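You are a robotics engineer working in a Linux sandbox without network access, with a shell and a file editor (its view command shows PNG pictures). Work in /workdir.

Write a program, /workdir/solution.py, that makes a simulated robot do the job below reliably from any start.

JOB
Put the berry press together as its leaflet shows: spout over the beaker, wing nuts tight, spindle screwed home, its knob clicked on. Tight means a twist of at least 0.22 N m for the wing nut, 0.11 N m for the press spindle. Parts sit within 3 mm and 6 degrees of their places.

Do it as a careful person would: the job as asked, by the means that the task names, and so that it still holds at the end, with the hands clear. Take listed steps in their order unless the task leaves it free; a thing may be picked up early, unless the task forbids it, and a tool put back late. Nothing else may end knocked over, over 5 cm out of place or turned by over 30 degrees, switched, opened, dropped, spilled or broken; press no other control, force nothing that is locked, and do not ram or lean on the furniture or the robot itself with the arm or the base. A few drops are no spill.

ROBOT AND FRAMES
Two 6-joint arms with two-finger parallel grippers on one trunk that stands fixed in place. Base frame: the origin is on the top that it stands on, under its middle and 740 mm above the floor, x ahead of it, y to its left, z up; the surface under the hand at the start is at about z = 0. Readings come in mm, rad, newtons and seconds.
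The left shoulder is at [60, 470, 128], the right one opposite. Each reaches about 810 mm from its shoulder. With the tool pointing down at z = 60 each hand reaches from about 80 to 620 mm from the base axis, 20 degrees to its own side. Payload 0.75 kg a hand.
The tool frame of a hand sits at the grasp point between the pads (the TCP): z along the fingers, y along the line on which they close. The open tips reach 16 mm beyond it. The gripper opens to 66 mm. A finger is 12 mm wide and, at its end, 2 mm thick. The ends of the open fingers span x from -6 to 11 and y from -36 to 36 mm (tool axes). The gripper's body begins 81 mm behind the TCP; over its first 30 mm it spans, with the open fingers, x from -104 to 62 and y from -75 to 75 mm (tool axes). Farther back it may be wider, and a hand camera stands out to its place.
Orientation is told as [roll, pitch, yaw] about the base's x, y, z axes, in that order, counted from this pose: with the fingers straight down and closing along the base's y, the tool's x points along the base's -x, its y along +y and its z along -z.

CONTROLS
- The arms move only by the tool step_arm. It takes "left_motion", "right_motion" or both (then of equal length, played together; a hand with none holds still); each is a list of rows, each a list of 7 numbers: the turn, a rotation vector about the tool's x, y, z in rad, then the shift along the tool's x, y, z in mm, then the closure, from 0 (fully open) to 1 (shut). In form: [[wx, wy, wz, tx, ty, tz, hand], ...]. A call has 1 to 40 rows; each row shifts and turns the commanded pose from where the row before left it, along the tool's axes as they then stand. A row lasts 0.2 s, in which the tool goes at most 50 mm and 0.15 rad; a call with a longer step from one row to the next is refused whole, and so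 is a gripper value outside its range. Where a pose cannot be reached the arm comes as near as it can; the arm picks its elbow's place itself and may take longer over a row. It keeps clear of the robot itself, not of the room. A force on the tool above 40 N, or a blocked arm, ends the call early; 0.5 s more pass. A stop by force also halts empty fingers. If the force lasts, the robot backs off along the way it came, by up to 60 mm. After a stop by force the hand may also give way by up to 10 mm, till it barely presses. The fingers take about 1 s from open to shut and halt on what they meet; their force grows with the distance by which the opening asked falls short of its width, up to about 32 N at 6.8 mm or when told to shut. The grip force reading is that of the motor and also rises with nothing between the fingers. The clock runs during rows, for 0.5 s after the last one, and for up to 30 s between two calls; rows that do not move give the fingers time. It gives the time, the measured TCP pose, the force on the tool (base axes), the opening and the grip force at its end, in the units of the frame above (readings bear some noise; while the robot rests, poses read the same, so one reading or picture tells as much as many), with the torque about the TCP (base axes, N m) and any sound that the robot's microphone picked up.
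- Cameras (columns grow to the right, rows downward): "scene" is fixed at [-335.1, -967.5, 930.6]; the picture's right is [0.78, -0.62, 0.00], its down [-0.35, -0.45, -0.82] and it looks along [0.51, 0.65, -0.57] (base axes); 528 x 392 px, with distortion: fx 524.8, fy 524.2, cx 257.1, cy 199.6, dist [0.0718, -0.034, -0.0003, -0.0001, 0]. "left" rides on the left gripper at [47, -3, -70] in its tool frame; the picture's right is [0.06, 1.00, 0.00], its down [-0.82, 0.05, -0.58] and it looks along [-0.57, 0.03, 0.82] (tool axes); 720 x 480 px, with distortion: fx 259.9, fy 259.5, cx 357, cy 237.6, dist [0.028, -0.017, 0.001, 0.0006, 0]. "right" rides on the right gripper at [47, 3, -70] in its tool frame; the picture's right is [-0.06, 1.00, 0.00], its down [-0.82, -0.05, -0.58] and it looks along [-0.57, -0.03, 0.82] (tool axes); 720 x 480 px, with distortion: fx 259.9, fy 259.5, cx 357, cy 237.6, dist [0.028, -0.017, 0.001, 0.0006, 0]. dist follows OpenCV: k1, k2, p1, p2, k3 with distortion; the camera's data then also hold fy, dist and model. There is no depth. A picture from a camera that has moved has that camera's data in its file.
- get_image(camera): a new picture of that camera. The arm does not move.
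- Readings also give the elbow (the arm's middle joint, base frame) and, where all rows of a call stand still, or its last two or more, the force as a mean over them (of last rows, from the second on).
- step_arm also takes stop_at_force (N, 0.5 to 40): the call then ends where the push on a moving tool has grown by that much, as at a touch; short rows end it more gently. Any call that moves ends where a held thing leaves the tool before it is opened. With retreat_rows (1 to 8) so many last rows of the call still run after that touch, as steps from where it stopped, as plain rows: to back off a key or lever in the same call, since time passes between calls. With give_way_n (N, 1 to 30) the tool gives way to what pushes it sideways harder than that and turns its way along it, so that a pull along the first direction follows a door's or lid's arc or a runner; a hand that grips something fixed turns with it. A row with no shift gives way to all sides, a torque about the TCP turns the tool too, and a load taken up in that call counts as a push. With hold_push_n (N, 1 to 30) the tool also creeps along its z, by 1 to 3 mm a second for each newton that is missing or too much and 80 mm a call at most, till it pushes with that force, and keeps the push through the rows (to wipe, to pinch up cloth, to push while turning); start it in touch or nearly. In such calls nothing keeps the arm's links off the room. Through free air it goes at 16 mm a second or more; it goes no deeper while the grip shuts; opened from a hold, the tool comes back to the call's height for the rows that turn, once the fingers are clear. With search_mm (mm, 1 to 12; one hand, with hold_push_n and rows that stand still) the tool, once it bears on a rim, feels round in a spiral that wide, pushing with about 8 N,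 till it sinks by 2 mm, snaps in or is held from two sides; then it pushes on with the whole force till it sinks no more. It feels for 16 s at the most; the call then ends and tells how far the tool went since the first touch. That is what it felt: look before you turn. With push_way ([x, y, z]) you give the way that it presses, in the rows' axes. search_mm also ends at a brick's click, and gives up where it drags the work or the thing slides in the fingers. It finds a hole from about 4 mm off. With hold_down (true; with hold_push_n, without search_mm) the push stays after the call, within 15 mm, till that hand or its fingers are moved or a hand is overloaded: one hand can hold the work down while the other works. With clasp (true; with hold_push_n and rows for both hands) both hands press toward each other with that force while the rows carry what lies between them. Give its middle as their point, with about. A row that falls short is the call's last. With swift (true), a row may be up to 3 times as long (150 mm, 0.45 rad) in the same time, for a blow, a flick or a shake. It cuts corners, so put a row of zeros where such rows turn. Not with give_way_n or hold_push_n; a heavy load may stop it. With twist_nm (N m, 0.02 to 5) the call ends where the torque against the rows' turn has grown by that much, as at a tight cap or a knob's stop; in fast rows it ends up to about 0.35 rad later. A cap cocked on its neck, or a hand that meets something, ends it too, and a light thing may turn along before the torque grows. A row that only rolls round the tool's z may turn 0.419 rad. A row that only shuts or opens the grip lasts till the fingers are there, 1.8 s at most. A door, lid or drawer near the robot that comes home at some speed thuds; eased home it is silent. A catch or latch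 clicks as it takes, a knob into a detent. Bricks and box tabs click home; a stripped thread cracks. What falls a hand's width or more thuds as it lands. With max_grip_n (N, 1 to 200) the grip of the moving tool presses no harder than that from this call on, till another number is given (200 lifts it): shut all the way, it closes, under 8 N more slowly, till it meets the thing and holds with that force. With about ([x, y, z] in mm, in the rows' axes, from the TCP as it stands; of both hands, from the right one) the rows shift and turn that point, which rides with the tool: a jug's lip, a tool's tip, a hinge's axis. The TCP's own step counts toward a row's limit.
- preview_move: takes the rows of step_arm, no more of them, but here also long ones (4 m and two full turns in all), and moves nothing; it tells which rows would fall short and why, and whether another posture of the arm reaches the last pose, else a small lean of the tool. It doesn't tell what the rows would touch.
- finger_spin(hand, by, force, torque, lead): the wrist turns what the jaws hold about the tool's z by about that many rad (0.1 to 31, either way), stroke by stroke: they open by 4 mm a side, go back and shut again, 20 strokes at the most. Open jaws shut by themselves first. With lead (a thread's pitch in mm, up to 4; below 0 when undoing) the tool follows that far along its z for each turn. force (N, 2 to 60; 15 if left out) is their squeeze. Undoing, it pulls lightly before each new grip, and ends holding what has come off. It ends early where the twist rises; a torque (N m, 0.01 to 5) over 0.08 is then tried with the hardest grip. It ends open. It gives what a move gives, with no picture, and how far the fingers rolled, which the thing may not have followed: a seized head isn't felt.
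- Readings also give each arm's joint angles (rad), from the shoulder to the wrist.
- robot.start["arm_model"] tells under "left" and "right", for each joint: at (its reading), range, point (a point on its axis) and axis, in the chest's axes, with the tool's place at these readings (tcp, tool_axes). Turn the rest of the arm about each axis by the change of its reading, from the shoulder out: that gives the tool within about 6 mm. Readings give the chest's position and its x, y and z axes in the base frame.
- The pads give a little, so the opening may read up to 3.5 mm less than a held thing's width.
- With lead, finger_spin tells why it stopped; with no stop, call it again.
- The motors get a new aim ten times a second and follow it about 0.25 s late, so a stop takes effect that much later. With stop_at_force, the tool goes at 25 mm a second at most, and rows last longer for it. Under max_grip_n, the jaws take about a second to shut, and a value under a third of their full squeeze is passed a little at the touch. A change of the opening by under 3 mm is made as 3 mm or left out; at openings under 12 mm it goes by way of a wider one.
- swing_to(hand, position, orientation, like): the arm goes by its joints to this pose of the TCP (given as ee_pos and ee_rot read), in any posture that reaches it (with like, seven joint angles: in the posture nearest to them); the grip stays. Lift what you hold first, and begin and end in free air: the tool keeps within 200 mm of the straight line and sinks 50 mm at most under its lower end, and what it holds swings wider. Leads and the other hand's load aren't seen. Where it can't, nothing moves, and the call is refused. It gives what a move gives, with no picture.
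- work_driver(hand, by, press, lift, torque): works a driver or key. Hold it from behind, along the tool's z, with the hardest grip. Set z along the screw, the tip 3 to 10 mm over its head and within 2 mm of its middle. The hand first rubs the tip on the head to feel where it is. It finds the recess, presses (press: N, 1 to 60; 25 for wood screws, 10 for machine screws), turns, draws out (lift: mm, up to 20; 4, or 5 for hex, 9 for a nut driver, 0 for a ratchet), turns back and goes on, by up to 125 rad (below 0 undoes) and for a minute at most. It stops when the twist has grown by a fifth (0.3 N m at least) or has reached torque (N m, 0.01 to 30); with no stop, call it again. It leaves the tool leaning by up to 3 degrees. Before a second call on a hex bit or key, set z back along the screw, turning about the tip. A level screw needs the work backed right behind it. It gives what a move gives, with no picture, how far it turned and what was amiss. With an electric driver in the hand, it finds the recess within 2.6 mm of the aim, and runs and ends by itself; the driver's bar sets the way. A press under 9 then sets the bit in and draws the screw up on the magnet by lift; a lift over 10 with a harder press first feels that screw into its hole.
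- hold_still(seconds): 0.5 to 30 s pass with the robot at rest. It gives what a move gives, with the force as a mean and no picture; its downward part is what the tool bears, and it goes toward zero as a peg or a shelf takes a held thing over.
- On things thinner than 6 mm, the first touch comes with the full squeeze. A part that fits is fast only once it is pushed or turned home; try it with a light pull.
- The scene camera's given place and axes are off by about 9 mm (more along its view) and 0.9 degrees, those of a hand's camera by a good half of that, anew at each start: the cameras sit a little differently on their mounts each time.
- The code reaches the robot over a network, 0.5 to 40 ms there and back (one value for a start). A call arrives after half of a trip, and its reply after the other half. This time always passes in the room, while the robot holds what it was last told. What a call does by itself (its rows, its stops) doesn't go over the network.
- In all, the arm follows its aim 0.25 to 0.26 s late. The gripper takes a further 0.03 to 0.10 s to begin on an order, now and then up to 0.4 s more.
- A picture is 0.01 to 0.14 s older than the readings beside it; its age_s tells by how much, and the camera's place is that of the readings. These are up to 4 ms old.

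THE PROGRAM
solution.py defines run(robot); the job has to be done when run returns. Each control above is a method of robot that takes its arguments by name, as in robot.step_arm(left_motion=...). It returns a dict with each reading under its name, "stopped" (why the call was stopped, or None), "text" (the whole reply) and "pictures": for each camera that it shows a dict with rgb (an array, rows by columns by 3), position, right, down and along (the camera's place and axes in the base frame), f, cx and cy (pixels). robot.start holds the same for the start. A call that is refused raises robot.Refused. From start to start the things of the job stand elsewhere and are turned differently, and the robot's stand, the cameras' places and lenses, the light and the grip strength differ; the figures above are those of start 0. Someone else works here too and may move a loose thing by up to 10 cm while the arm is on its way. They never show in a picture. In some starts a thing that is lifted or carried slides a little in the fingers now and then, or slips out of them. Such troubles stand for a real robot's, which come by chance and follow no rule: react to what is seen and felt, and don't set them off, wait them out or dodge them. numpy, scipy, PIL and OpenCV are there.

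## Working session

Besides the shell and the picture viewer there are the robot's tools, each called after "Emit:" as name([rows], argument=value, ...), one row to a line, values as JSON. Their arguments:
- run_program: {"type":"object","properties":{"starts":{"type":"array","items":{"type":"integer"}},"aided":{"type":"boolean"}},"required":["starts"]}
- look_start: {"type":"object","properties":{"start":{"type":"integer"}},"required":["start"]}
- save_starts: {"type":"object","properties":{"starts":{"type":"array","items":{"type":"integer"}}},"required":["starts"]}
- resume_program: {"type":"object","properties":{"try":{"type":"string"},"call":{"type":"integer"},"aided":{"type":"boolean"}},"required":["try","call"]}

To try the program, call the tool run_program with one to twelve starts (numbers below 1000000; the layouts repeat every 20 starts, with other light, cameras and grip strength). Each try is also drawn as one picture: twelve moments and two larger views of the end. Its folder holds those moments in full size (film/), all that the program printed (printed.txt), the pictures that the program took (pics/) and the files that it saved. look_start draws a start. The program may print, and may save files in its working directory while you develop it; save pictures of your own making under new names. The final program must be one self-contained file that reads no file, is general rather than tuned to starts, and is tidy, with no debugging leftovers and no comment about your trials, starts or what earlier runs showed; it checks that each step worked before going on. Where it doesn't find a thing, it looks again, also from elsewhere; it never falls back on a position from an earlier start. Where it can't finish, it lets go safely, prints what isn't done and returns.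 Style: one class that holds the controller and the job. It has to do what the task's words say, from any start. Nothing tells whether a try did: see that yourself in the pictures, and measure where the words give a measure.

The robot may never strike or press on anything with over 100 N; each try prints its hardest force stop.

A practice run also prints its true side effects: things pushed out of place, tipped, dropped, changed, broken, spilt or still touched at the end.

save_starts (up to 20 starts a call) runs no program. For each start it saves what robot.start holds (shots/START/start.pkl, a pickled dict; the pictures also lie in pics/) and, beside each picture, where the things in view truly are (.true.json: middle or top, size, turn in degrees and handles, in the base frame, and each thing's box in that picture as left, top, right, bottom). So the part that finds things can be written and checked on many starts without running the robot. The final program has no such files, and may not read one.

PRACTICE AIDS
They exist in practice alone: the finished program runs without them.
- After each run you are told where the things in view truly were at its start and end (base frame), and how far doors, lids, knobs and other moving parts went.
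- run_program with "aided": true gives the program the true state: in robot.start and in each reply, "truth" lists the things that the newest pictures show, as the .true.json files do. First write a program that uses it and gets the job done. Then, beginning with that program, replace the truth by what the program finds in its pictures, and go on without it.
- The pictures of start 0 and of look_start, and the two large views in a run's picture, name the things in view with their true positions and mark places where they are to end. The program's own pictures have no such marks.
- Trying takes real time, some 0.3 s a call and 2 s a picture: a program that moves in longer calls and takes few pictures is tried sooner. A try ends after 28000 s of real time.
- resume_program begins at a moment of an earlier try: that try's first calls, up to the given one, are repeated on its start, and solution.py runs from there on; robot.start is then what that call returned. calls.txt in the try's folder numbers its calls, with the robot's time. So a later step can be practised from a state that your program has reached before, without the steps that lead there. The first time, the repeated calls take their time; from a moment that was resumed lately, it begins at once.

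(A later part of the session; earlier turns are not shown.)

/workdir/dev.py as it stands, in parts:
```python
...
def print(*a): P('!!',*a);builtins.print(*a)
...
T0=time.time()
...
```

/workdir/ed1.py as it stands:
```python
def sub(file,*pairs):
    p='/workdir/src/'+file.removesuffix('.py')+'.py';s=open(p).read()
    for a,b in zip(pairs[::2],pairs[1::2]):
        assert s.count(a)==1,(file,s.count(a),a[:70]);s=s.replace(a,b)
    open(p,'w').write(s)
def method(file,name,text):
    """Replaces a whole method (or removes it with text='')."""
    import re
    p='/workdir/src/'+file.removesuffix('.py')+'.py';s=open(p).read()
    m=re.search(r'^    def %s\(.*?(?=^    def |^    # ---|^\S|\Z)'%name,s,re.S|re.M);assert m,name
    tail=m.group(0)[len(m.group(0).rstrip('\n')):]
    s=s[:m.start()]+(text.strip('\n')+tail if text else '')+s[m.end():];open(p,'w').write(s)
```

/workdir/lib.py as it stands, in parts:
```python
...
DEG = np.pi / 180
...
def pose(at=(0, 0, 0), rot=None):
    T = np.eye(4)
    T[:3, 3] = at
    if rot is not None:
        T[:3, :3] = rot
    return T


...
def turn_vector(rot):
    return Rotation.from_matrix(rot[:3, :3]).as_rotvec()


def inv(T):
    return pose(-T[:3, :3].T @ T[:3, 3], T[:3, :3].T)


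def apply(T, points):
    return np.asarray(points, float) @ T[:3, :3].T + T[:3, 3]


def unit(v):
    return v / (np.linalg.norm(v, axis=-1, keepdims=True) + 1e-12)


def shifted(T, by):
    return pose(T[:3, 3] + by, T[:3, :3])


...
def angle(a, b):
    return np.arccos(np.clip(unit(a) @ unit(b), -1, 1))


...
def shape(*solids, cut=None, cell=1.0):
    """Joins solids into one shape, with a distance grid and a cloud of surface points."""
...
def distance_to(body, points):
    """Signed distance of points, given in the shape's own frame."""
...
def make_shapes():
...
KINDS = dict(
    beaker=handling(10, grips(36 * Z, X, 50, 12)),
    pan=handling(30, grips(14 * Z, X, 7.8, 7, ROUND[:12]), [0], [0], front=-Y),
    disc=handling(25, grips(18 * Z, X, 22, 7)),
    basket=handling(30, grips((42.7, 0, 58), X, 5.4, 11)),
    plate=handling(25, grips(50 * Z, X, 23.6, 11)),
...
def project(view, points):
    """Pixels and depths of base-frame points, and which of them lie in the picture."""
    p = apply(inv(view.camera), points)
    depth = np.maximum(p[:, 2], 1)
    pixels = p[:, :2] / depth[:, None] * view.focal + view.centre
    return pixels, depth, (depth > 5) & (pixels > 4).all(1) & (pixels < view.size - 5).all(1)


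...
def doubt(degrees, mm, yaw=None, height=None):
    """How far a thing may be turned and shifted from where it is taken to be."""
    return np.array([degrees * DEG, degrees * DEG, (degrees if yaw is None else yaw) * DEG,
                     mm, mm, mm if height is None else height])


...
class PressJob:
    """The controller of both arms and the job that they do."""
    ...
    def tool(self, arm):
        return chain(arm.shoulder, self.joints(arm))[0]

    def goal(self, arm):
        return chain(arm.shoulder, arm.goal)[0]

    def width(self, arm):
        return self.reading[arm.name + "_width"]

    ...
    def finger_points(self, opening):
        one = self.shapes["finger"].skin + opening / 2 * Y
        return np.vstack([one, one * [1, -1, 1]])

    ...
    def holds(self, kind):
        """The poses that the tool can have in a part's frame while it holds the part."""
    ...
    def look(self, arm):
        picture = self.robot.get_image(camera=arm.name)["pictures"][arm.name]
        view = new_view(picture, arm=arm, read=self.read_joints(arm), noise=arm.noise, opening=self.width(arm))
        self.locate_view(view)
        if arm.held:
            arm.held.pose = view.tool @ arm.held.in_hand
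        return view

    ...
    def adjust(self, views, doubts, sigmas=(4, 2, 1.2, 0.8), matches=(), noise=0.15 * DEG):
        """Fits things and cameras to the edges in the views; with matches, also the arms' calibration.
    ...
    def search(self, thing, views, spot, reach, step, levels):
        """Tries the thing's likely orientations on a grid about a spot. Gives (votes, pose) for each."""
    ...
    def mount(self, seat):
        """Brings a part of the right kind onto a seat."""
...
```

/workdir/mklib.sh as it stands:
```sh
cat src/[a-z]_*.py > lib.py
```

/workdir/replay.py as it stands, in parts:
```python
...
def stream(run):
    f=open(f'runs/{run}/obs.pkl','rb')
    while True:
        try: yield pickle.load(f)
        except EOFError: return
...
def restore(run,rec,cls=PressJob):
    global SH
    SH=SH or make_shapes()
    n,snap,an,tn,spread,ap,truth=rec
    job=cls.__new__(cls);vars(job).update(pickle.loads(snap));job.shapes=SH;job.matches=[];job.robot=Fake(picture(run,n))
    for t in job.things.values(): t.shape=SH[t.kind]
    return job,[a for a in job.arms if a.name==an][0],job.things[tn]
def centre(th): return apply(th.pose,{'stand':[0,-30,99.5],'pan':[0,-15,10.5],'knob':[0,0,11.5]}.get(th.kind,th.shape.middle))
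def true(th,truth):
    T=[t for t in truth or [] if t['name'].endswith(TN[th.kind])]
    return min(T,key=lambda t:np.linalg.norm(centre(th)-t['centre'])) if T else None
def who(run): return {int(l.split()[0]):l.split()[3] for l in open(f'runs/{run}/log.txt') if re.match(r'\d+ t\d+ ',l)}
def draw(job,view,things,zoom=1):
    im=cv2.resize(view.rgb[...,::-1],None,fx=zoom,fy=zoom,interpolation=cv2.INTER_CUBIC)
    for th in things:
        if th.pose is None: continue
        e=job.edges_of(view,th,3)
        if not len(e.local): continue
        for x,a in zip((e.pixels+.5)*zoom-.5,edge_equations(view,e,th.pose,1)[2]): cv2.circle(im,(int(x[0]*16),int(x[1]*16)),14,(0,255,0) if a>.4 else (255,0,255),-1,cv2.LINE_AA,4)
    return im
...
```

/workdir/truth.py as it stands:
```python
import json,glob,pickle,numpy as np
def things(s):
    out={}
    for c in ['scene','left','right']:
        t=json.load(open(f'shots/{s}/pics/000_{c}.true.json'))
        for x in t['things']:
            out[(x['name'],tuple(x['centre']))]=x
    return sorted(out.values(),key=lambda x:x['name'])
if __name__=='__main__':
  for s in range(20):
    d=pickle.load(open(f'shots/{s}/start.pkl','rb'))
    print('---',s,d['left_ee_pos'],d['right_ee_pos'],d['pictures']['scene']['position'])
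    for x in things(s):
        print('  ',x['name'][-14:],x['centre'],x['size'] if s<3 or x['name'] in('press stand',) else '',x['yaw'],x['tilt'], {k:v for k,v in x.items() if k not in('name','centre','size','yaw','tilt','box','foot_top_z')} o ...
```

View /workdir/v/a.jpg

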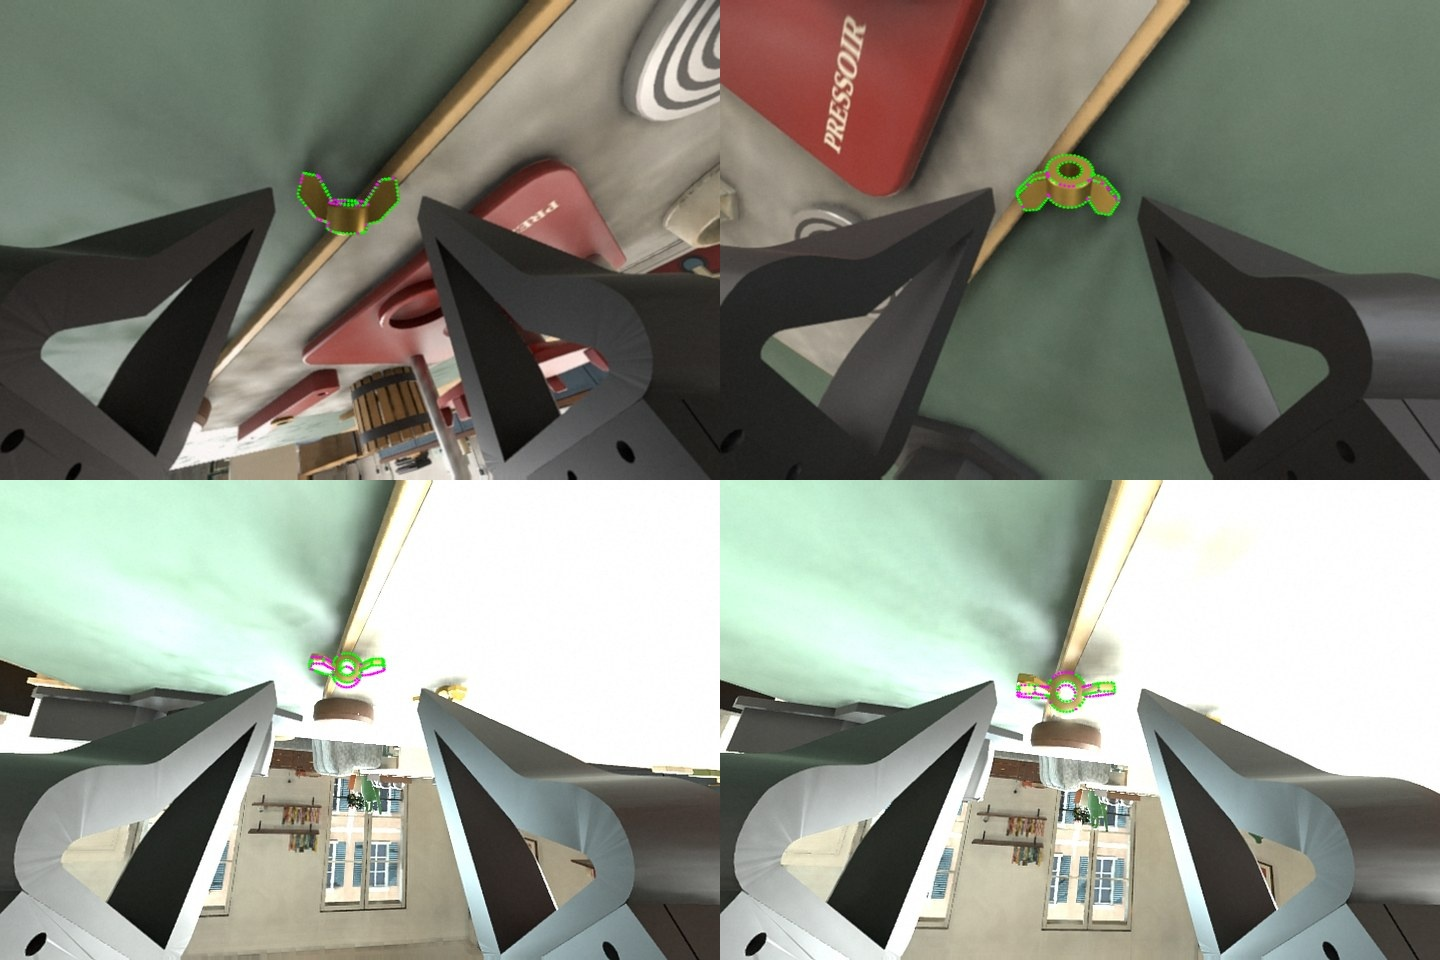

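```bash
cd /workdir && cat > t65.py <<'EOF'
from replay import *
# fingertip heights at the last look of each take: planned vs part's bottom
for run in sorted(r.split('/')[1] for r in glob.glob('runs/029*/obs.pkl')):
    W=who(run);recs=[r for r in stream(run) if W.get(r[0])=='take']
    rep={int(l.split()[0]):l for l in open(f'runs/{run}/replies.txt')}
    for a,b in zip(recs,recs[1:]):
        if b[0]!=a[0]+2: continue
        job,arm,th=restore(run,b);board=job.things['board']
        def hs(p):
            local=apply(inv(board.pose),p);return np.array([local[:,2].min(),distance_to(board.shape,local).min()])
        G=job.goal(arm);G=shifted(G,12*G[:3,2]);w=job.width(arm)
        F=[re.search(r'F \[(.*?)\]',rep[n]).group(1).split(',')[2] for n in range(b[0]+1,b[0]+4) if 'max_grip' not in rep[n] and 'F [' in rep[n]]
        print(run[-2:],b[0],th.kind,'body',hs(apply(th.pose,th.shape.skin)),'fingers',hs(apply(G,job.finger_points(w))),'Fz',F)
EOF
OMP_NUM_THREADS=1 python3 t65.py | grep "nut\|spindle\|knob\|bar\|pan"
```

```text
51 51 nut body [ 7.9 -1.1] fingers [19.5 10.5] Fz [' 1.6', ' -1.1', ' -2.6']
51 91 pan body [10.3  1.3] fingers [21.7 12.7] Fz [' 1.9', ' -5.0']
51 212 bar body [ 8.1 -0.9] fingers [15.4  6.4] Fz [' 1.8', ' -6.6']
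51 235 nut body [-1.1  7. ] fingers [11.7 10.2] Fz [' 1.4', ' -4.0']
51 252 nut body [ 7.1 -1.6] fingers [13.6  4.6] Fz [' 2.6', ' -2.2', ' -0.5']
51 336 nut body [9.5 0.5] fingers [14.7  5.7] Fz [' 3.0', ' -4.3']
51 353 nut body [ 8.9 -0.1] fingers [15.1  6.1] Fz [' 2.0', ' 0.7']
51 472 spindle body [7.6 1.7] fingers [20.2 11.2] Fz [' 3.2', ' -4.2']
51 548 knob body [ 8.2 -0.8] fingers [16.7  8.2] Fz [' 3.9', ' -4.4']
51 566 knob body [ 7.5 -1.4] fingers [15.6  6.6] Fz [' 1.3', ' 4.5', ' -1.6']
52 51 nut body [ 8.5 -0.5] fingers [14.6  5.6] Fz [' 2.1', ' -4.0']
52 93 pan body [9.8 0.8] fingers [21.6 12.6] Fz [' 2.9', ' 0.6']
52 214 bar body [9.5 0.5] fingers [16.1  7.1] Fz [' 1.8', ' -7.7']
52 240 nut body [ 7.7 -1.3] fingers [11.5  2.5] Fz [' -1.7', ' 0.6']
52 259 nut body [9. 0.] fingers [15.5  6.5] Fz [' 1.7', ' -1.7']
52 335 nut body [9.9 0.9] fingers [15.4  6.4] Fz [' -1.8', ' -3.6']
52 353 nut body [9.8 0.8] fingers [15.1  6.1] Fz [' 1.3', ' -4.3']
52 440 spindle body [ 8.9 -0.1] fingers [13.2 15.9] Fz [' 0.1', ' -0.5']
52 460 spindle body [9.6 0.6] fingers [21.4 14.6] Fz [' 2.6', ' -4.3']
52 609 spindle body [ 6.9 -1.9] fingers [12.6 14.7] Fz [' 2.1', ' -2.7']
52 695 knob body [0.7 0.6] fingers [12.2  9.2] Fz [' 2.8', ' -3.0']
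55 51 nut body [-1.7 -1.3] fingers [-0.6  4.6] Fz [' 17.6', ' 27.0', ' 34.0']
55 69 nut body [-0.4 -0.1] fingers [0.8 5.9] Fz [' 17.4', ' 22.2', ' 29.9']
55 88 nut body [ 0.4 -0.3] fingers [11.2 11.4] Fz [' 1.7', ' -3.1']
55 129 pan body [9.8 0.8] fingers [21. 12.] Fz [' 2.9', ' 2.3']
55 244 bar body [9. 0.] fingers [15.6  6.6] Fz [' 1.3', ' -7.6']
55 272 nut body [9.9 0.9] fingers [15.4  6.4] Fz [' 1.9', ' -4.3']
55 289 nut body [ 8.5 -0.5] fingers [15.  6.] Fz [' 2.0', ' -3.5']
55 374 nut body [ 4.6 -3.5] fingers [17.9  8.9] Fz [' 3.2', ' -3.4']
55 391 nut body [ 8.4 -0.6] fingers [13.5  4.5] Fz [' 3.1', ' -3.6']
55 408 nut body [9. 0.] fingers [14.4  5.4] Fz [' 11.5', ' -3.6']
55 509 spindle body [10.3  1.3] fingers [19. 10.] Fz [' 0.3', ' -5.0']
55 585 knob body [0.3 0.4] fingers [ 8.1 10.8] Fz [' 1.8', ' -1.0', ' 0.9']
57 85 pan body [9.7 0.7] fingers [21. 12.] Fz [' 1.9', ' -5.1']
57 185 bar body [ 8.5 -0.5] fingers [15.3  6.3] Fz [' 0.6', ' 0.0']
57 205 bar body [9.4 0.4] fingers [15.2  6.2] Fz [' 2.6', ' -6.5']
57 233 nut body [ 8.6 -0.4] fingers [13.4  4.4] Fz [' 3.3', ' 11.0', ' 6.5']
57 253 nut body [10.4  1.4] fingers [15.8  6.8] Fz [' 2.2', ' 0.2']
57 271 nut body [10.6  1.6] fingers [14.7  5.7] Fz [' 6.0', ' 6.6', ' 11.2']
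57 347 nut body [ 7.3 -1.5] fingers [9.7 0.7] Fz [' 8.6', ' 12.7', ' 15.4']
57 366 nut body [ 9. -0.] fingers [15.1  6.1] Fz [' 0.4', ' -3.9']
57 452 spindle body [5.7 0.2] fingers [30.7 21.8] Fz [' 2.2', ' -4.6']
57 478 spindle body [ 8.7 -0.3] fingers [17.9  8.9] Fz [' 2.4', ' -4.6']
57 573 knob body [9.1 0.3] fingers [16.   7.2] Fz [' 1.5', ' -5.0']
58 106 pan body [ 8.4 -0.6] fingers [19.8 10.8] Fz [' 2.0', ' -5.6']
58 207 bar body [9.3 0.3] fingers [17.6  8.6] Fz [' 2.7', ' -7.6']
58 234 nut body [ 8.7 -0.3] fingers [13.7  4.7] Fz [' 3.0', ' -4.4']
58 251 nut body [9.3 0.3] fingers [14.5  5.5] Fz [' 1.9', ' -5.0']
58 326 nut body [9.6 0.6] fingers [14.9  5.9] Fz [' -0.9', ' 0.9']
58 344 nut body [9.7 0.7] fingers [16.  7.] Fz [' 2.3', ' -4.1']
58 429 spindle body [10.6  1.6] fingers [21.1 12.1] Fz [' 3.4', ' 1.6', ' -1.9']
58 524 knob body [9.5 0.5] fingers [16.8  7.8] Fz [' 1.9', ' -3.7']
```

```bash
cd /workdir && cat > t66.py <<'EOF'
from replay import *
# final fingertip height (model, corrected by the part's z error) against vertical force
import ast
for run in sorted(r.split('/')[1] for r in glob.glob('runs/02[5-9]*/obs.pkl') if os.path.getsize(r)):
    W=who(run);recs=[r for r in stream(run) if W.get(r[0])=='take']
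    rep={int(l.split()[0]):l for l in open(f'runs/{run}/replies.txt')}
    log={int(l.split()[0]):l for l in open(f'runs/{run}/log.txt') if re.match(r'\d+ t\d+ ',l)}
    def P(n):
        v=re.findall(r'\[([-\d., e]+)\]',rep[n]);return [np.array(eval(x)) for x in v[:4]]
    for a,b in zip(recs,recs[1:]):
        if b[0]!=a[0]+2 or ' err ' not in log[b[0]]: continue
        job,arm,th=restore(run,b);board=job.things['board'];w=job.width(arm);T=job.tool(arm)
        ns=[]
        for n in range(b[0]+1,b[0]+4):
            if 'max_grip' in rep[n] or 'step_arm' not in rep[n] or "motion': 8}" in rep[n]: break
            ns.append(n)
        if not ns: continue
        err=np.array(re.search(r'err \[(.*?)\]',log[b[0]]).group(1).split(),float)
        G=shifted(T,P(ns[-1])[0]-P(b[0]-1)[0]);local=apply(inv(board.pose),apply(G,job.finger_points(w)))
        h=min(local[:,2].min(),distance_to(board.shape,local).min())+board.pose[2,3]
        F=[P(n)[2][2] for n in ns]
        if h-err[2]<4.5 or max(F)>9: print(run[:3],run[-2:],b[0],th.kind,f'h {h:.1f} err {err[2]} h-err {h-err[2]:.1f} lean {angle(T[:3,2],-Z)/DEG:.0f} yz {T[2,1]:.2f} xz {T[2,0]:.2f} Fz',np.array(F))
EOF
OMP_NUM_THREADS=1 python3 t66.py
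```

```text
025 20 68 nut h 6.3 err 1.9 h-err 4.4 lean 31 yz 0.00 xz -0.52 Fz [3.2 2.5 3.9]
025 20 85 nut h 6.2 err 1.9 h-err 4.3 lean 34 yz -0.01 xz -0.56 Fz [2.7 2.8 3.2]
025 20 273 nut h 5.3 err 2.4 h-err 2.9 lean 36 yz -0.02 xz 0.59 Fz [-3.2]
025 20 290 nut h 7.1 err 2.7 h-err 4.4 lean 24 yz -0.02 xz -0.41 Fz [ 3.  -2.8]
025 25 299 nut h 3.2 err -0.6 h-err 3.8 lean 45 yz -0.01 xz -0.70 Fz [0.8]
025 25 317 nut h 3.2 err -1.2 h-err 4.4 lean 19 yz -0.03 xz -0.32 Fz [7.6]
025 27 373 nut h 7.1 err 0.8 h-err 6.3 lean 32 yz 0.05 xz 0.52 Fz [14.7 19.  21. ]
026 28 216 nut h 4.7 err 0.6 h-err 4.1 lean 40 yz -0.02 xz -0.64 Fz [ 3.1  1.8 -3.4]
026 28 285 nut h 3.1 err -0.2 h-err 3.3 lean 34 yz -0.02 xz 0.57 Fz [0.2 2.8]
026 28 410 spindle h 3.7 err 2.4 h-err 1.3 lean 55 yz 0.80 xz -0.16 Fz [6.4 5.  4.5]
026 28 486 spindle h 5.5 err 2.7 h-err 2.8 lean 49 yz -0.75 xz 0.13 Fz [2.9]
026 30 251 nut h 3.1 err -0.6 h-err 3.7 lean 42 yz -0.06 xz 0.66 Fz [11.2 14.2 12.9]
026 30 270 nut h 5.6 err 1.3 h-err 4.3 lean 19 yz -0.02 xz -0.33 Fz [ 1.4  1.7 -1.3]
027 31 349 nut h 3.2 err -1.3 h-err 4.5 lean 42 yz -0.04 xz 0.67 Fz [ 5.1  7.8 16.2]
027 40 259 nut h 3.9 err 0.9 h-err 3.0 lean 40 yz 0.05 xz 0.63 Fz [5.8]
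027 40 276 nut h 5.5 err 1.7 h-err 3.8 lean 24 yz -0.01 xz -0.41 Fz [0.9]
027 40 350 nut h 4.5 err 0.1 h-err 4.4 lean 31 yz -0.02 xz 0.51 Fz [3.1]
027 42 310 nut h 3.6 err 0.7 h-err 2.9 lean 41 yz -0.02 xz 0.66 Fz [-2.2]
027 47 51 nut h 7.5 err -2.9 h-err 10.4 lean 16 yz 0.02 xz 0.28 Fz [12.  13.  14.5]
027 47 244 nut h 6.8 err 0.7 h-err 6.1 lean 34 yz -0.01 xz 0.56 Fz [ 1.1 11.7 15.4]
027 47 340 nut h 8.5 err 1.6 h-err 6.9 lean 24 yz -0.01 xz -0.40 Fz [11.  20.4 19.9]
028 34 294 nut h 4.6 err 1.6 h-err 3.0 lean 31 yz 0.04 xz 0.52 Fz [2.4]
028 35 51 nut h 4.8 err 1.1 h-err 3.7 lean 19 yz 0.27 xz -0.18 Fz [15.8 16.9 23. ]
028 35 333 nut h 4.8 err 0.6 h-err 4.2 lean 43 yz 0.01 xz 0.68 Fz [-1.8]
028 36 201 nut h 4.4 err -1.6 h-err 6.0 lean 45 yz -0.05 xz 0.71 Fz [ 9.3  1.3 12.9]
028 36 220 nut h 4.6 err 0.2 h-err 4.4 lean 49 yz -0.00 xz -0.76 Fz [2.]
028 37 342 nut h 3.3 err -0.3 h-err 3.6 lean 50 yz -0.02 xz -0.76 Fz [3.9]
028 38 324 nut h 5.2 err 1.7 h-err 3.5 lean 49 yz -0.00 xz -0.75 Fz [1.9]
028 38 383 nut h 3.1 err 0.6 h-err 2.5 lean 41 yz 0.00 xz 0.66 Fz [0.5]
028 39 322 nut h 4.3 err 0.9 h-err 3.4 lean 41 yz -0.01 xz 0.66 Fz [-2.4 -2.3]
029 52 51 nut h 4.0 err 0.3 h-err 3.7 lean 5 yz -0.08 xz -0.03 Fz [2.1]
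029 52 335 nut h 5.2 err 0.8 h-err 4.4 lean 50 yz -0.01 xz -0.77 Fz [-1.8]
029 55 51 nut h 6.2 err -0.3 h-err 6.5 lean 19 yz 0.25 xz -0.22 Fz [17.6 27.  34. ]
029 55 69 nut h 5.9 err -0.6 h-err 6.5 lean 16 yz -0.25 xz 0.10 Fz [17.4 22.2 29.9]
029 55 408 nut h 6.3 err 0.3 h-err 6.0 lean 19 yz -0.01 xz -0.32 Fz [11.5]
029 57 233 nut h 10.7 err 0.8 h-err 9.9 lean 41 yz -0.06 xz -0.65 Fz [ 3.3 11.   6.5]
029 57 271 nut h 7.6 err 2.2 h-err 5.4 lean 40 yz -0.02 xz -0.64 Fz [ 6.   6.6 11.2]
029 57 347 nut h 3.3 err -0.8 h-err 4.1 lean 40 yz 0.06 xz 0.64 Fz [ 8.6 12.7 15.4]
029 58 234 nut h 4.4 err 0.3 h-err 4.1 lean 51 yz 0.00 xz -0.77 Fz [3.]
```

```bash
cd /workdir && cat > t67.py <<'EOF'
from replay import *
run=sys.argv[1];ims=[]
for rec in stream(run):
    if rec[0] in map(int,sys.argv[2:]):
        job,arm,th=restore(run,rec);T0=job.tool(arm);v=job.look(arm)
        known=[t for t in job.things.values() if t.pose is not None and t.kind!='leaflet' and t is not th]
        job.adjust([v],[(t,doubt(0.05,0.3)) for t in known]+[(th,doubt(3,4))],(6,4,3,2,1.2,.8),noise=0.5*DEG)
        print(rec[0],'hand shift',v.tool[:3,3]-T0[:3,3],'turn',turn_vector(inv(T0)@v.tool)/DEG,'thing',centre(th),true(th,rec[6])['centre'],[(t.name,round(t.score,2),round(t.evidence)) for t in known if t.evidence>5],'mount',arm.mount[:3,3],'offsets',arm.offsets/DEG)
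        im=draw(job,v,known+[th],2)
        px=project(v,apply(v.tool,job.finger_points(v.opening)))[0]
        for x in px: cv2.circle(im,(int(x[0]*2+.5),int(x[1]*2+.5)),1,(0,255,255),-1)
        ims.append(im[100:700,200:1300])
cv2.imwrite('v/a.jpg',np.vstack(ims))
EOF
OMP_NUM_THREADS=1 python3 t67.py 029_start55 51 69
```

```text
51 hand shift [-0.5  2.1 -0.8] turn [-0.2  0.3  0. ] thing [176.3 116.7  10. ] [181.0, 120.0, 11.0] [('board', np.float64(0.56), 188), ('stand', np.float64(0.55), 379), ('bar', np.float64(0.65), 128), ('basket', np.float64(0.58), 141), ('disc', np.float64(0.69), 191), ('pan', np.float64(0.47), 59), ('plate', np.float64(0.5), 16)] mount [ 49.9   0.4 -72.8] offsets [ 0.7  0.  -0.5 -1.5  2.7 -0.7]
69 hand shift [ 0.6  3.9 -2.2] turn [ 0.5 -0.4  0.7] thing [176.  121.    8.2] [181.0, 120.0, 11.0] [('board', np.float64(0.5), 63), ('stand', np.float64(0.42), 98), ('disc', np.float64(0.28), 100), ('pan', np.float64(0.3), 30)] mount [ 49.9   0.4 -72.8] offsets [ 0.7  0.  -0.5 -1.5  2.7 -0.7]
```

View /workdir/v/a.jpg

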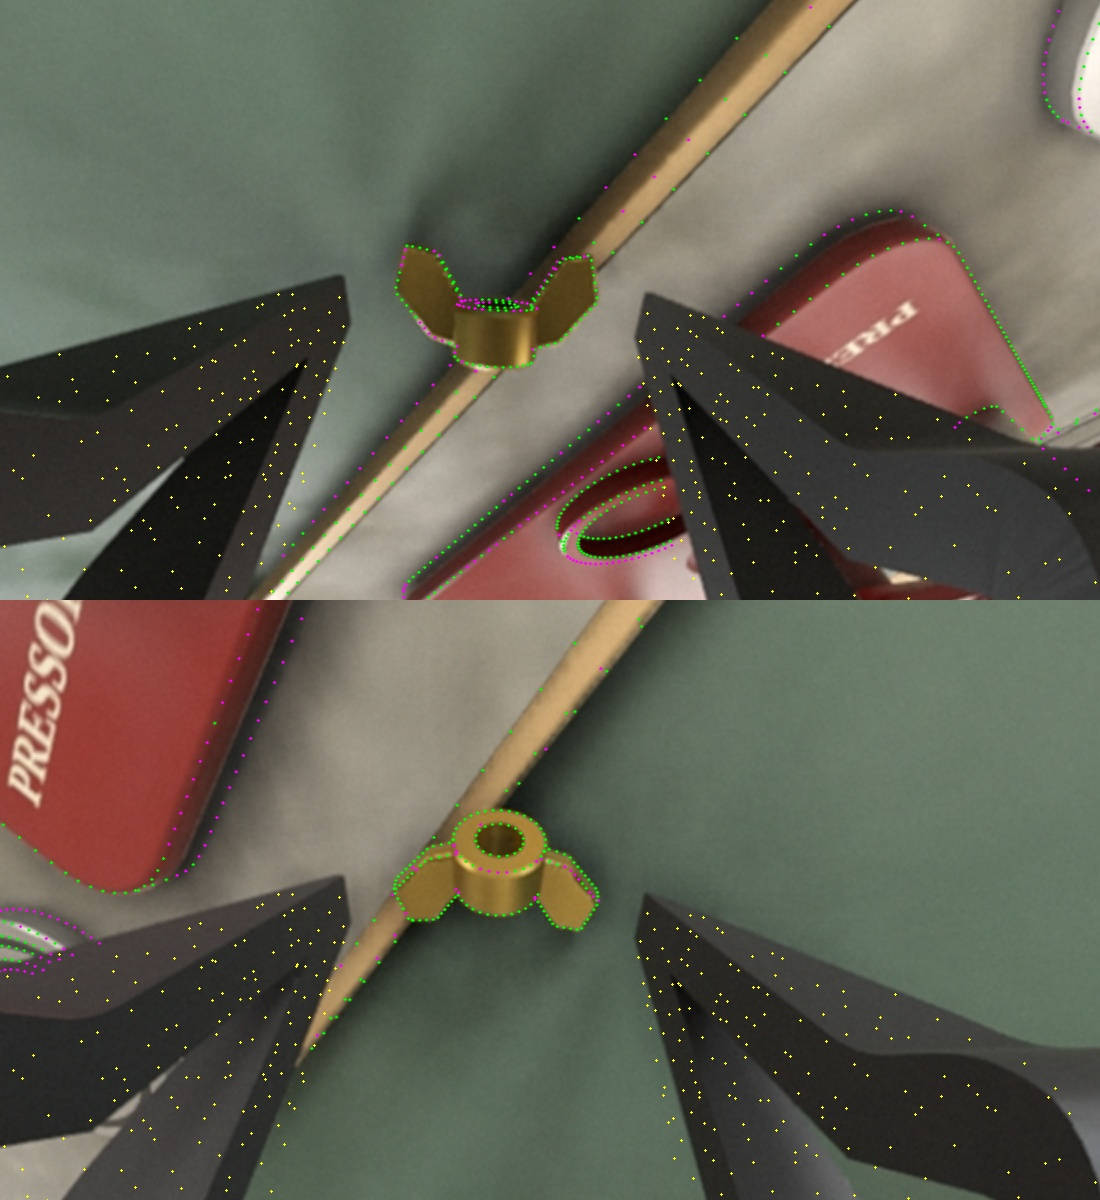

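```bash
cd /workdir && cat src/b_solids.py; python3 -c "
from lib import *
s=make_shapes()
f=s['finger'].skin;print(len(f));print(f[np.argsort(-f[:,2])[:10]].round(1))
for k,v in s.items(): print(k,len(v.skin),v.low.round(1) if hasattr(v,'low') else '',v.skin.min(0).round(1),v.high.round(1),v.skin.max(0).round(1))
"
```

```text
# ---------------------------------------------------------------- solids
# A solid has a signed distance function and edge samples. A sample is a row of: point, tangent,
# the normals of the two faces that meet there, its length, and whether it is a crease. Creases
# show wherever one of their faces does; other samples only where they form the outline.

def edge_samples(a, b, n1, n2, crease, step):
    a, b = np.asarray(a, float), np.asarray(b, float)
    length = np.linalg.norm(b - a)
    count = int(length / step + 0.77) or 1
    along = (np.arange(count)[:, None] + 0.5) / count
    return np.c_[a + along * (b - a), np.tile(np.r_[unit(b - a), n1, n2, length / count, crease], (count, 1))]


def polygon_distance(corners, u, v):
    nearest, inside = np.full(u.shape, np.inf), np.zeros(u.shape, bool)
    for (ax, ay), (bx, by) in zip(corners, np.roll(corners, -1, 0)):
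        if not ax == bx == 0:
            s = np.clip(((u - ax) * (bx - ax) + (v - ay) * (by - ay)) / ((bx - ax) ** 2 + (by - ay) ** 2), 0, 1)
            nearest = np.minimum(nearest, np.hypot(u - ax - s * (bx - ax), v - ay - s * (by - ay)))
        if ay != by:
            inside ^= ((ay > v) != (by > v)) & (u < ax + (v - ay) * (bx - ax) / (by - ay))
    return np.where(inside, -nearest, nearest)


def outward(corners):
    sides = unit(np.roll(corners, -1, 0) - corners)
    return np.c_[sides[:, 1], -sides[:, 0]]


def placed(samples, distance, T):
    moved = samples.copy()
    moved[:, :3] = apply(T, samples[:, :3])
    moved[:, 3:12] = (samples[:, 3:12].reshape(-1, 3) @ T[:3, :3].T).reshape(-1, 9)
    return Record(samples=moved, distance=distance and (lambda p: distance(apply(inv(T), p))))


def ring_samples(r, z, n1, n2, crease, step):
    count = max(16, int(2 * np.pi * r / step + 0.27))
    a = (np.arange(count) + 0.5) * 2 * np.pi / count
    out = np.c_[np.cos(a), np.sin(a), 0 * a]
    return np.c_[r * out + z * Z, np.cross(Z, out), n1[0] * out + n1[1] * Z, n2[0] * out + n2[1] * Z,
                 np.full(count, 2 * np.pi * r / count), np.full(count, crease)]


def lathe(profile, T=pose(), step=2.5):
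    """A body of revolution; the (radius, height) profile runs anticlockwise."""
    profile = np.array(profile, float)
    normals, samples = outward(profile), []
    for i, (r, z) in enumerate(profile):
        (r2, z2), (nr, nz) = profile[(i + 1) % len(profile)], normals[i]
        if r > 0:
            samples.append(ring_samples(r, z, normals[i - 1], normals[i], normals[i - 1] @ normals[i] < 0.85, step))
        if nr > 0.3:
            count = 24 if r < 15 else 48
            half = np.pi / count
            sides = [[nr * np.cos(half), s * nr * np.sin(half), nz] for s in (-1, 1)]
            limb = edge_samples([r, 0, z], [r2, 0, z2], *sides, False, step)
            samples += [placed(limb, None, pose(rot=turn(2 * half * k * Z))).samples for k in range(count)]
    return placed(np.vstack(samples),
                  lambda p: polygon_distance(profile, np.hypot(p[:, 0], p[:, 1]), p[:, 2]), T)


def prism(outline, low, high, T=pose(), step=2.5):
    """An anticlockwise outline drawn out along z."""
    outline = np.array(outline, float)
    normals, samples = np.c_[outward(outline), np.zeros(len(outline))], []
    for i, (a, b) in enumerate(zip(outline, np.roll(outline, -1, 0))):
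        samples += [edge_samples([*a, low], [*b, low], normals[i], -Z, True, step),
                    edge_samples([*a, high], [*b, high], normals[i], Z, True, step),
                    edge_samples([*a, low], [*a, high], normals[i - 1], normals[i],
                                 normals[i - 1] @ normals[i] < 0.75, step)]

    def distance(p):
        d = np.c_[polygon_distance(outline, p[:, 0], p[:, 1]), np.maximum(low - p[:, 2], p[:, 2] - high)]
        return np.linalg.norm(np.maximum(d, 0), axis=1) + np.minimum(d.max(1), 0)

    return placed(np.vstack(samples), distance, T)


def hull(corners):
    """A convex body that hides things and can be hit, but whose edges are not looked for."""
    planes = ConvexHull(corners).equations
    return Record(samples=np.zeros((0, 14)), corners=np.array(corners, float),
                  distance=lambda p: (p @ planes[:, :3].T + planes[:, 3]).max(1))


def ring(r, z, T=pose(), face=(0, 1), step=2.5):
    """A circle drawn on a surface."""
    return placed(ring_samples(r, z, face, face, True, step), None, T)


def stroke(a, b, face=Z, T=pose(), step=2.5):
    """A line drawn on a surface."""
    return placed(edge_samples(a, b, face, face, True, step), None, T)


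def box(x0, x1, y0, y1, z0, z1):
    return hull(list(product((x0, x1), (y0, y1), (z0, z1))))


def rounded(x0, x1, y0, y1, r):
    centres = [(x1 - r, y1 - r), (x0 + r, y1 - r), (x0 + r, y0 + r), (x1 - r, y0 + r)]
    return [(x + r * np.cos(a), y + r * np.sin(a))
            for k, (x, y) in enumerate(centres) for a in (k + np.linspace(0, 1, 6)) * np.pi / 2]


def shape(*solids, cut=None, cell=1.0):
    """Joins solids into one shape, with a distance grid and a cloud of surface points."""
    def distance(p):
        d = np.min([s.distance(p) for s in solids if s.distance], 0)
        return np.maximum(d, -cut.distance(p)) if cut else d

    samples = np.vstack([s.samples for s in solids])
    samples = samples[abs(distance(samples[:, :3])) < 0.45]
    extent = np.vstack([samples[:, :3]] + [s.corners for s in solids if hasattr(s, "corners")])
    low, high = extent.min(0), extent.max(0)
    origin = low - 6 * cell
    size = np.ceil((high - low) / cell).astype(int) + 13
    nodes = origin + cell * np.indices(size).reshape(3, -1).T
    grid = np.concatenate([distance(part) for part in np.array_split(nodes, len(nodes) // 20000 + 1)])
    near = abs(grid) < 0.6 * cell
    grid = grid.reshape(size).astype(np.float32)
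    normals = unit(np.stack([g.ravel()[near] for g in np.gradient(grid)], 1))
    skin = nodes[near] - grid.ravel()[near, None] * normals
    spacing = np.clip(np.linalg.norm(high - low) / 20, 2.5, 8)
    keep = np.unique(np.floor(skin / spacing).astype(int), axis=0, return_index=True)[1]
    return Record(samples=samples, grid=grid, origin=origin, cell=cell, skin=skin[keep], normals=normals[keep],
                  low=low, high=high, middle=(low + high) / 2,
                  radius=np.linalg.norm(extent - (low + high) / 2, axis=1).max())


def distance_to(body, points):
    """Signed distance of points, given in the shape's own frame."""
    at = (points - body.origin) / body.cell
    inside = np.clip(at, 0, np.array(body.grid.shape) - 1)
    d = ndimage.map_coordinates(body.grid, inside.T, order=1)
    beyond = body.cell * np.linalg.norm(at - inside, axis=1)
    return np.where(beyond > 0, np.hypot(beyond + 5 * body.cell, np.sqrt(np.maximum(d * d - 25 * body.cell ** 2, 0))), d)


def resting(body, rot, spot):
    """The pose in which a shape, turned as given, lies on a level spot."""
    return pose(spot - rot @ body.middle * [1, 1, 0] - (body.skin @ rot[2]).min() * Z, rot)


def hidden(points, eye, things):
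    """Which points have one of the (shape, pose) things between them and the eye."""
    blocked = np.zeros(len(points), bool)
    reach, way = np.linalg.norm(eye - points, axis=1), unit(eye - points)
    for body, T in things:
        to_middle = apply(T, body.middle) - points
        along = (to_middle * way).sum(1)
        half = np.sqrt(np.maximum(body.radius ** 2 - (to_middle ** 2).sum(1) + along ** 2, 0))
        s, end = np.maximum(along - half, 1.2), np.minimum(along + half, reach)
        start, heading = apply(inv(T), points), way @ T[:3, :3]
        active = np.flatnonzero((s < end) & ~blocked)
        for _ in range(60):
            if not len(active):
                break
            d = distance_to(body, start[active] + s[active, None] * heading[active])
            blocked[active[d < -0.35]] = True
            s[active] += np.maximum(d, 1.0) + 0.35
            active = active[(d >= -0.35) & (s[active] < end[active])]
    return blocked

386
[[ 6.   0.  12. ]
 [ 0.   0.  12. ]
 [-3.5  0.3 11.8]
 [ 6.   6.3  6.1]
 [ 0.   6.3  6.1]
 [ 0.   0.   6. ]
 [ 6.   0.   6. ]
 [-5.2  5.8  5.7]
 [-5.3  0.3  5.7]
 [-4.4  6.8  4.5]]
board 6688 [-150. -350.    0.] [-150. -350.    0.] [150. 350.   9.] [146.1 346.1   9. ]
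leaflet 6201 [ -96.5 -210.     0. ] [ -96.5 -210.     0. ] [ 96.5 210.  265. ] [ 95.5 211.1 270.3]
stand 2153 [-104.2 -130.     0. ] [-104.2 -130.     0. ] [104.2  69.6 199. ] [104.2  66.8 197.6]
pan 571 [-58. -88.   0.] [-58. -88.  -0.] [58. 58. 21.] [57.6 58.  21. ]
nut 384 [-20.2  -8.2   0. ] [-20.2  -8.2  -0. ] [20.2  8.2 21.7] [20.   8.2 21.7]
block 772 [-27.4 -27.4   0. ] [-27.4 -27.4   0. ] [27.4 27.4 30. ] [27.4 27.4 30. ]
beaker 878 [-25. -25.   0.] [-25. -25.  -0.] [25.  25.  41.4] [25.  25.  41.4]
disc 580 [-37.5 -37.5   0. ] [-37.5 -37.5  -0. ] [37.5 37.5 24. ] [34.5 37.1 24. ]
basket 776 [-45.5 -45.5   0. ] [-45.4 -45.4  -0. ] [45.5 45.5 70. ] [45.1 45.4 70. ]
plate 528 [-37.3 -37.3   0. ] [-37.3 -37.3  -0. ] [37.3 37.3 62. ] [37.3 37.3 62. ]
bar 264 [-103.   -14.9    0. ] [-103.   -14.9    0. ] [103.   14.9  22. ] [102.6  14.9  18. ]
spindle 256 [-14.7 -14.7   0. ] [-14.7 -14.7  -0. ] [14.7 14.7 90. ] [14.3 14.7 90. ]
knob 650 [-28.2 -28.2   0. ] [-28.2 -28.2  -0. ] [28.2 28.2 20. ] [28.2 28.2 22.9]
finger 386 [-24.   0. -76.] [-24.   0. -76.] [25.  34.  16.5] [25. 34. 12.]
palm 1275 [-104.  -76. -200.] [-104.  -76. -200.] [ 62.  76. -75.] [ 62.  76. -75.]
robot 6375 [-140. -572.    0.] [-140. -572.    0.] [170. 572. 700.] [170.8 572.  700. ]
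```

```bash
cd /workdir && cat t30.py; cat src/a_geom.py | sed -n 1,30p
```

```text
# planner on the found layouts
import os;os.environ['OMP_NUM_THREADS']='1'
from dev0 import *
import sys
def one(s):
    start=pickle.load(open(f'/workdir/shots/{s}/start.pkl','rb'));job=PressJob(Record(start=start));F=pickle.load(open(f'cal/found{s}.pkl','rb'));out=[];t0=time.time()
    for n,T in F.items(): job.things['other nut' if n=='nut2' else n].pose=T
    for t in job.things.values():
        if t.kind in KINDS and gap(t.pose,job.things['stand'].pose)[0]<220 and (p:=job.plan_early(t)):
            out.append(f"EARLY{'-ROUGH'*p.rough} {t.name} {p.arm.name[0]}{p.cost:.1f}/w{p.width}/{angle((t.pose@p.grip)[:3,2],-Z)/DEG:.0f}/{angle((p.end@p.grip)[:3,2],-Z)/DEG:.0f}=>({p.end[0,3]:.0f},{p.end[1,3]:.0f},t{angle(p.end[:3,2],Z)/DEG:.0f})");t.pose=p.end
    out.append(f'[{time.time()-t0:.0f}s]')
    for seat in SEATS:
        loose=[t for t in job.things.values() if t.kind==seat.kind and not t.base]
        plans=[(job.plan_for(t,seat),t) for t in loose];ok=[p for p in plans if p[0]]
        if ok:
            p,t=min(ok,key=lambda i:i[0].cost);out.append(f"{seat.kind[:3]} {p.arm.name[0]}{p.cost:.1f}/{angle((t.pose@p.grip)[:3,2],-Z)/DEG:.0f}/{angle((p.end@p.grip)[:3,2],-Z)/DEG:.0f}"+'w'*(p.width==11)+'ROUGH'*p.rough+f"s{min(joints_for(p.arm.shoulder,T@p.grip)[1] for T in (t.pose,p.end)):.0f}")
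            if p.halfway:
                t.pose=p.end;p=job.plan_for(t,seat);out.append(f"=>({t.pose[0,3]:.0f},{t.pose[1,3]:.0f},t{angle(t.pose[:3,2],Z)/DEG:.0f}) {p.arm.name[0]}{p.cost:.1f}/{angle((t.pose@p.grip)[:3,2],-Z)/DEG:.0f}/{angle((p.end@p.grip)[:3,2],-Z)/DEG:.0f}{'H'*p.halfway}")
        else: t=loose[0];out.append(f'**{seat.kind} NONE**')
        t.pose=job.seat_pose(seat);t.base=job.things['stand']
        if seat.kind=='nut': t.pose=shifted(t.pose,-7*Z)
        if seat.kind=='spindle': t.pose=shifted(t.pose,-12.5*Z)
    return f'{s} {time.time()-t0:.0f}s '+' '.join(out)
if __name__=='__main__':
    from multiprocessing import Pool
    with Pool(2) as p:
        for r in p.imap(one,[int(a) for a in sys.argv[1:]] or range(20)): print(r,flush=True)
"""Puts the berry press together as its leaflet shows.

The hand cameras survey the table and calibrate the arms. Each part is found by fitting its
known shape to the edges in the pictures, is picked up, measured in the hand, set in its place
and checked. Lengths are in mm, angles in rad, poses are 4 x 4 matrices in the base frame.
"""
from contextlib import suppress
from itertools import combinations, product
from types import SimpleNamespace as Record

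import cv2
import numpy as np
from scipy import ndimage
from scipy.spatial import ConvexHull
from scipy.spatial.transform import Rotation

DEG = np.pi / 180
X, Y, Z = np.eye(3)


# ---------------------------------------------------------------- poses

def pose(at=(0, 0, 0), rot=None):
    T = np.eye(4)
    T[:3, 3] = at
    if rot is not None:
        T[:3, :3] = rot
    return T
```

```bash
cd /workdir && head -5 dev0.py && (time timeout 560 python3 t30.py > plan_old.txt) 2>&1 | grep real; sed 's/ bea .*bar / bar /' plan_old.txt | cut -c1-260
```

```text
# offline helpers: a job with true poses from the saved starts
from lib import *
import pickle,time
from truth import things as true_things
np.set_printoptions(precision=2,suppress=True,linewidth=170)
real	9m20.020s
0 155s EARLY nut r6.9/w40/11/10=>(391,-370,t90) EARLY-ROUGH other nut r18.0/w11/29/29=>(250,-402,t73) [82s] bar r0.2/10/10s58 nut r3.5/40/50s93 =>(458,-372,t0) r0.7/25/25 nut r7.2/30/70s274 =>(368,-392,t0) r0.2/0/0 spi l1.2/35/45s58 kno r0.3/19/20s62
1 116s EARLY nut r6.8/w40/1/0=>(255,-282,t90) [58s] bar r0.4/21/20s56 nut r4.0/40/50s94 =>(457,-336,t0) r1.2/30/30 nut r3.2/32/60s170 =>(367,-339,t0) r0.2/5/5 spi l0.6/30/30s48 kno r0.5/24/25s52
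2 73s [15s] bar r0.1/5/1s70 nut r2.7/38/50s74 =>(446,-175,t0) r0.2/0/1 nut r2.9/41/50s94 =>(450,-265,t0) r0.3/10/11 spi l0.8/35/35s98 kno r0.2/11/10s62
3 133s EARLY nut l6.9/w40/3/0=>(233,294,t90) [51s] bar r0.4/20/20s52 nut l2.9/50/40s280 =>(165,246,t0) l0.2/0/0 nut r5.8/23/70s221 =>(302,-295,t0) r0.2/5/5 spi l1.5/22/60s198 kno r0.6/23/25s43
4 97s [4s] bar r0.4/20/20s54 nut r4.2/30/60s64 =>(293,190,t0) l0.3/10/10 nut r7.3/9/10ws268 =>(213,-230,t90) r2.9/50/40H spi l3.0/12/10s232 =>(298,266,t80) l1.0/40/40 kno r0.5/13/30s55
5 72s [14s] bar r1.6/35/35s28 nut l1.6/1/0s268 =>(240,281,t0) l0.2/0/0 nut r3.1/44/40s96 =>(452,-238,t0) r0.5/20/20 spi l1.6/20/60s201 kno r1.4/34/40s32
6 74s [13s] bar r1.0/30/30s40 nut l4.3/43/45s57 =>(287,330,t0) l0.2/0/0 nut r3.0/47/40s109 =>(443,-259,t0) r0.4/15/15 spi l1.8/40/60s197 kno r1.1/35/35s37
7 136s EARLY nut r5.9/w40/28/60=>(168,-163,t0) EARLY other nut r10.7/w11/41/40=>(339,-253,t90) [89s] bar r0.4/20/20s50 nut l1.3/25/25s44 nut r3.0/45/45s148 =>(398,-264,t0) r0.2/5/6 spi l0.3/20/20s64 kno r0.6/25/25s42
8 89s [10s] bar r0.7/25/30s52 nut r4.9/52/40s91 =>(381,-242,t0) r2.1/40/40 nut r3.3/31/60s66 =>(450,-190,t0) r0.4/15/15 spi l3.3/24/10s288 =>(303,301,t80) l1.0/35/45 kno r0.9/35/35s49
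```

```bash
cd /workdir && cat > e12.py <<'EOF'
from ed1 import *
sub('b_solids', '''    extent = np.vstack([samples[:, :3]] + [s.corners for s in solids if hasattr(s, "corners")])
    low, high = extent.min(0), extent.max(0)
    origin = low - 6 * cell
''', '''    corners = np.vstack([np.zeros((0, 3))] + [s.corners for s in solids if hasattr(s, "corners")])
    extent = np.vstack([samples[:, :3], corners])
    low, high = extent.min(0), extent.max(0)
    origin, middle = low - 6 * cell, (low + high) / 2
''', '''    return Record(samples=samples, grid=grid, origin=origin, cell=cell, skin=skin[keep], normals=normals[keep],
                  low=low, high=high, middle=(low + high) / 2,
                  radius=np.linalg.norm(extent - (low + high) / 2, axis=1).max())
''', '''    return Record(samples=samples, grid=grid, origin=origin, cell=cell, high=high, middle=middle,
                  skin=np.vstack([skin[keep], corners]), normals=np.vstack([normals[keep], unit(corners - middle)]),
                  radius=np.linalg.norm(extent - middle, axis=1).max())
''')
EOF
python3 e12.py && grep -n "\.low\b" src/*.py; sh mklib.sh; python3 -c "
from lib import *
import time
j=PressJob.__new__(PressJob);j.shapes=make_shapes()
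for k in KINDS:
    H=list(j.holds(k));print(k,len(H),sorted({(h.width) for h in H}),[sum(h.width==w for h in H) for w in sorted({(h.width) for h in H})])
import lib
for s in j.shapes.values(): pass
f=j.shapes['finger'];f.skin=f.skin[:386]
for k in KINDS:
    H=list(j.holds(k));print('old',k,len(H),[sum(h.width==w for h in H) for w in sorted({(h.width) for h in H})])
"
```

```text
beaker 82 [50] [82]
pan 528 [7.8] [528]
disc 52 [22] [52]
basket 14 [5.4] [14]
plate 68 [23.6] [68]
bar 82 [29.6] [82]
nut 218 [11, 16.4, 40] [54, 82, 82]
spindle 116 [11.2, 16.8, 29] [32, 2, 82]
knob 82 [56] [82]
old beaker 82 [82]
old pan 528 [528]
old disc 52 [52]
old basket 14 [14]
old plate 68 [68]
old bar 82 [82]
old nut 218 [54, 82, 82]
old spindle 116 [32, 2, 82]
old knob 82 [82]
```

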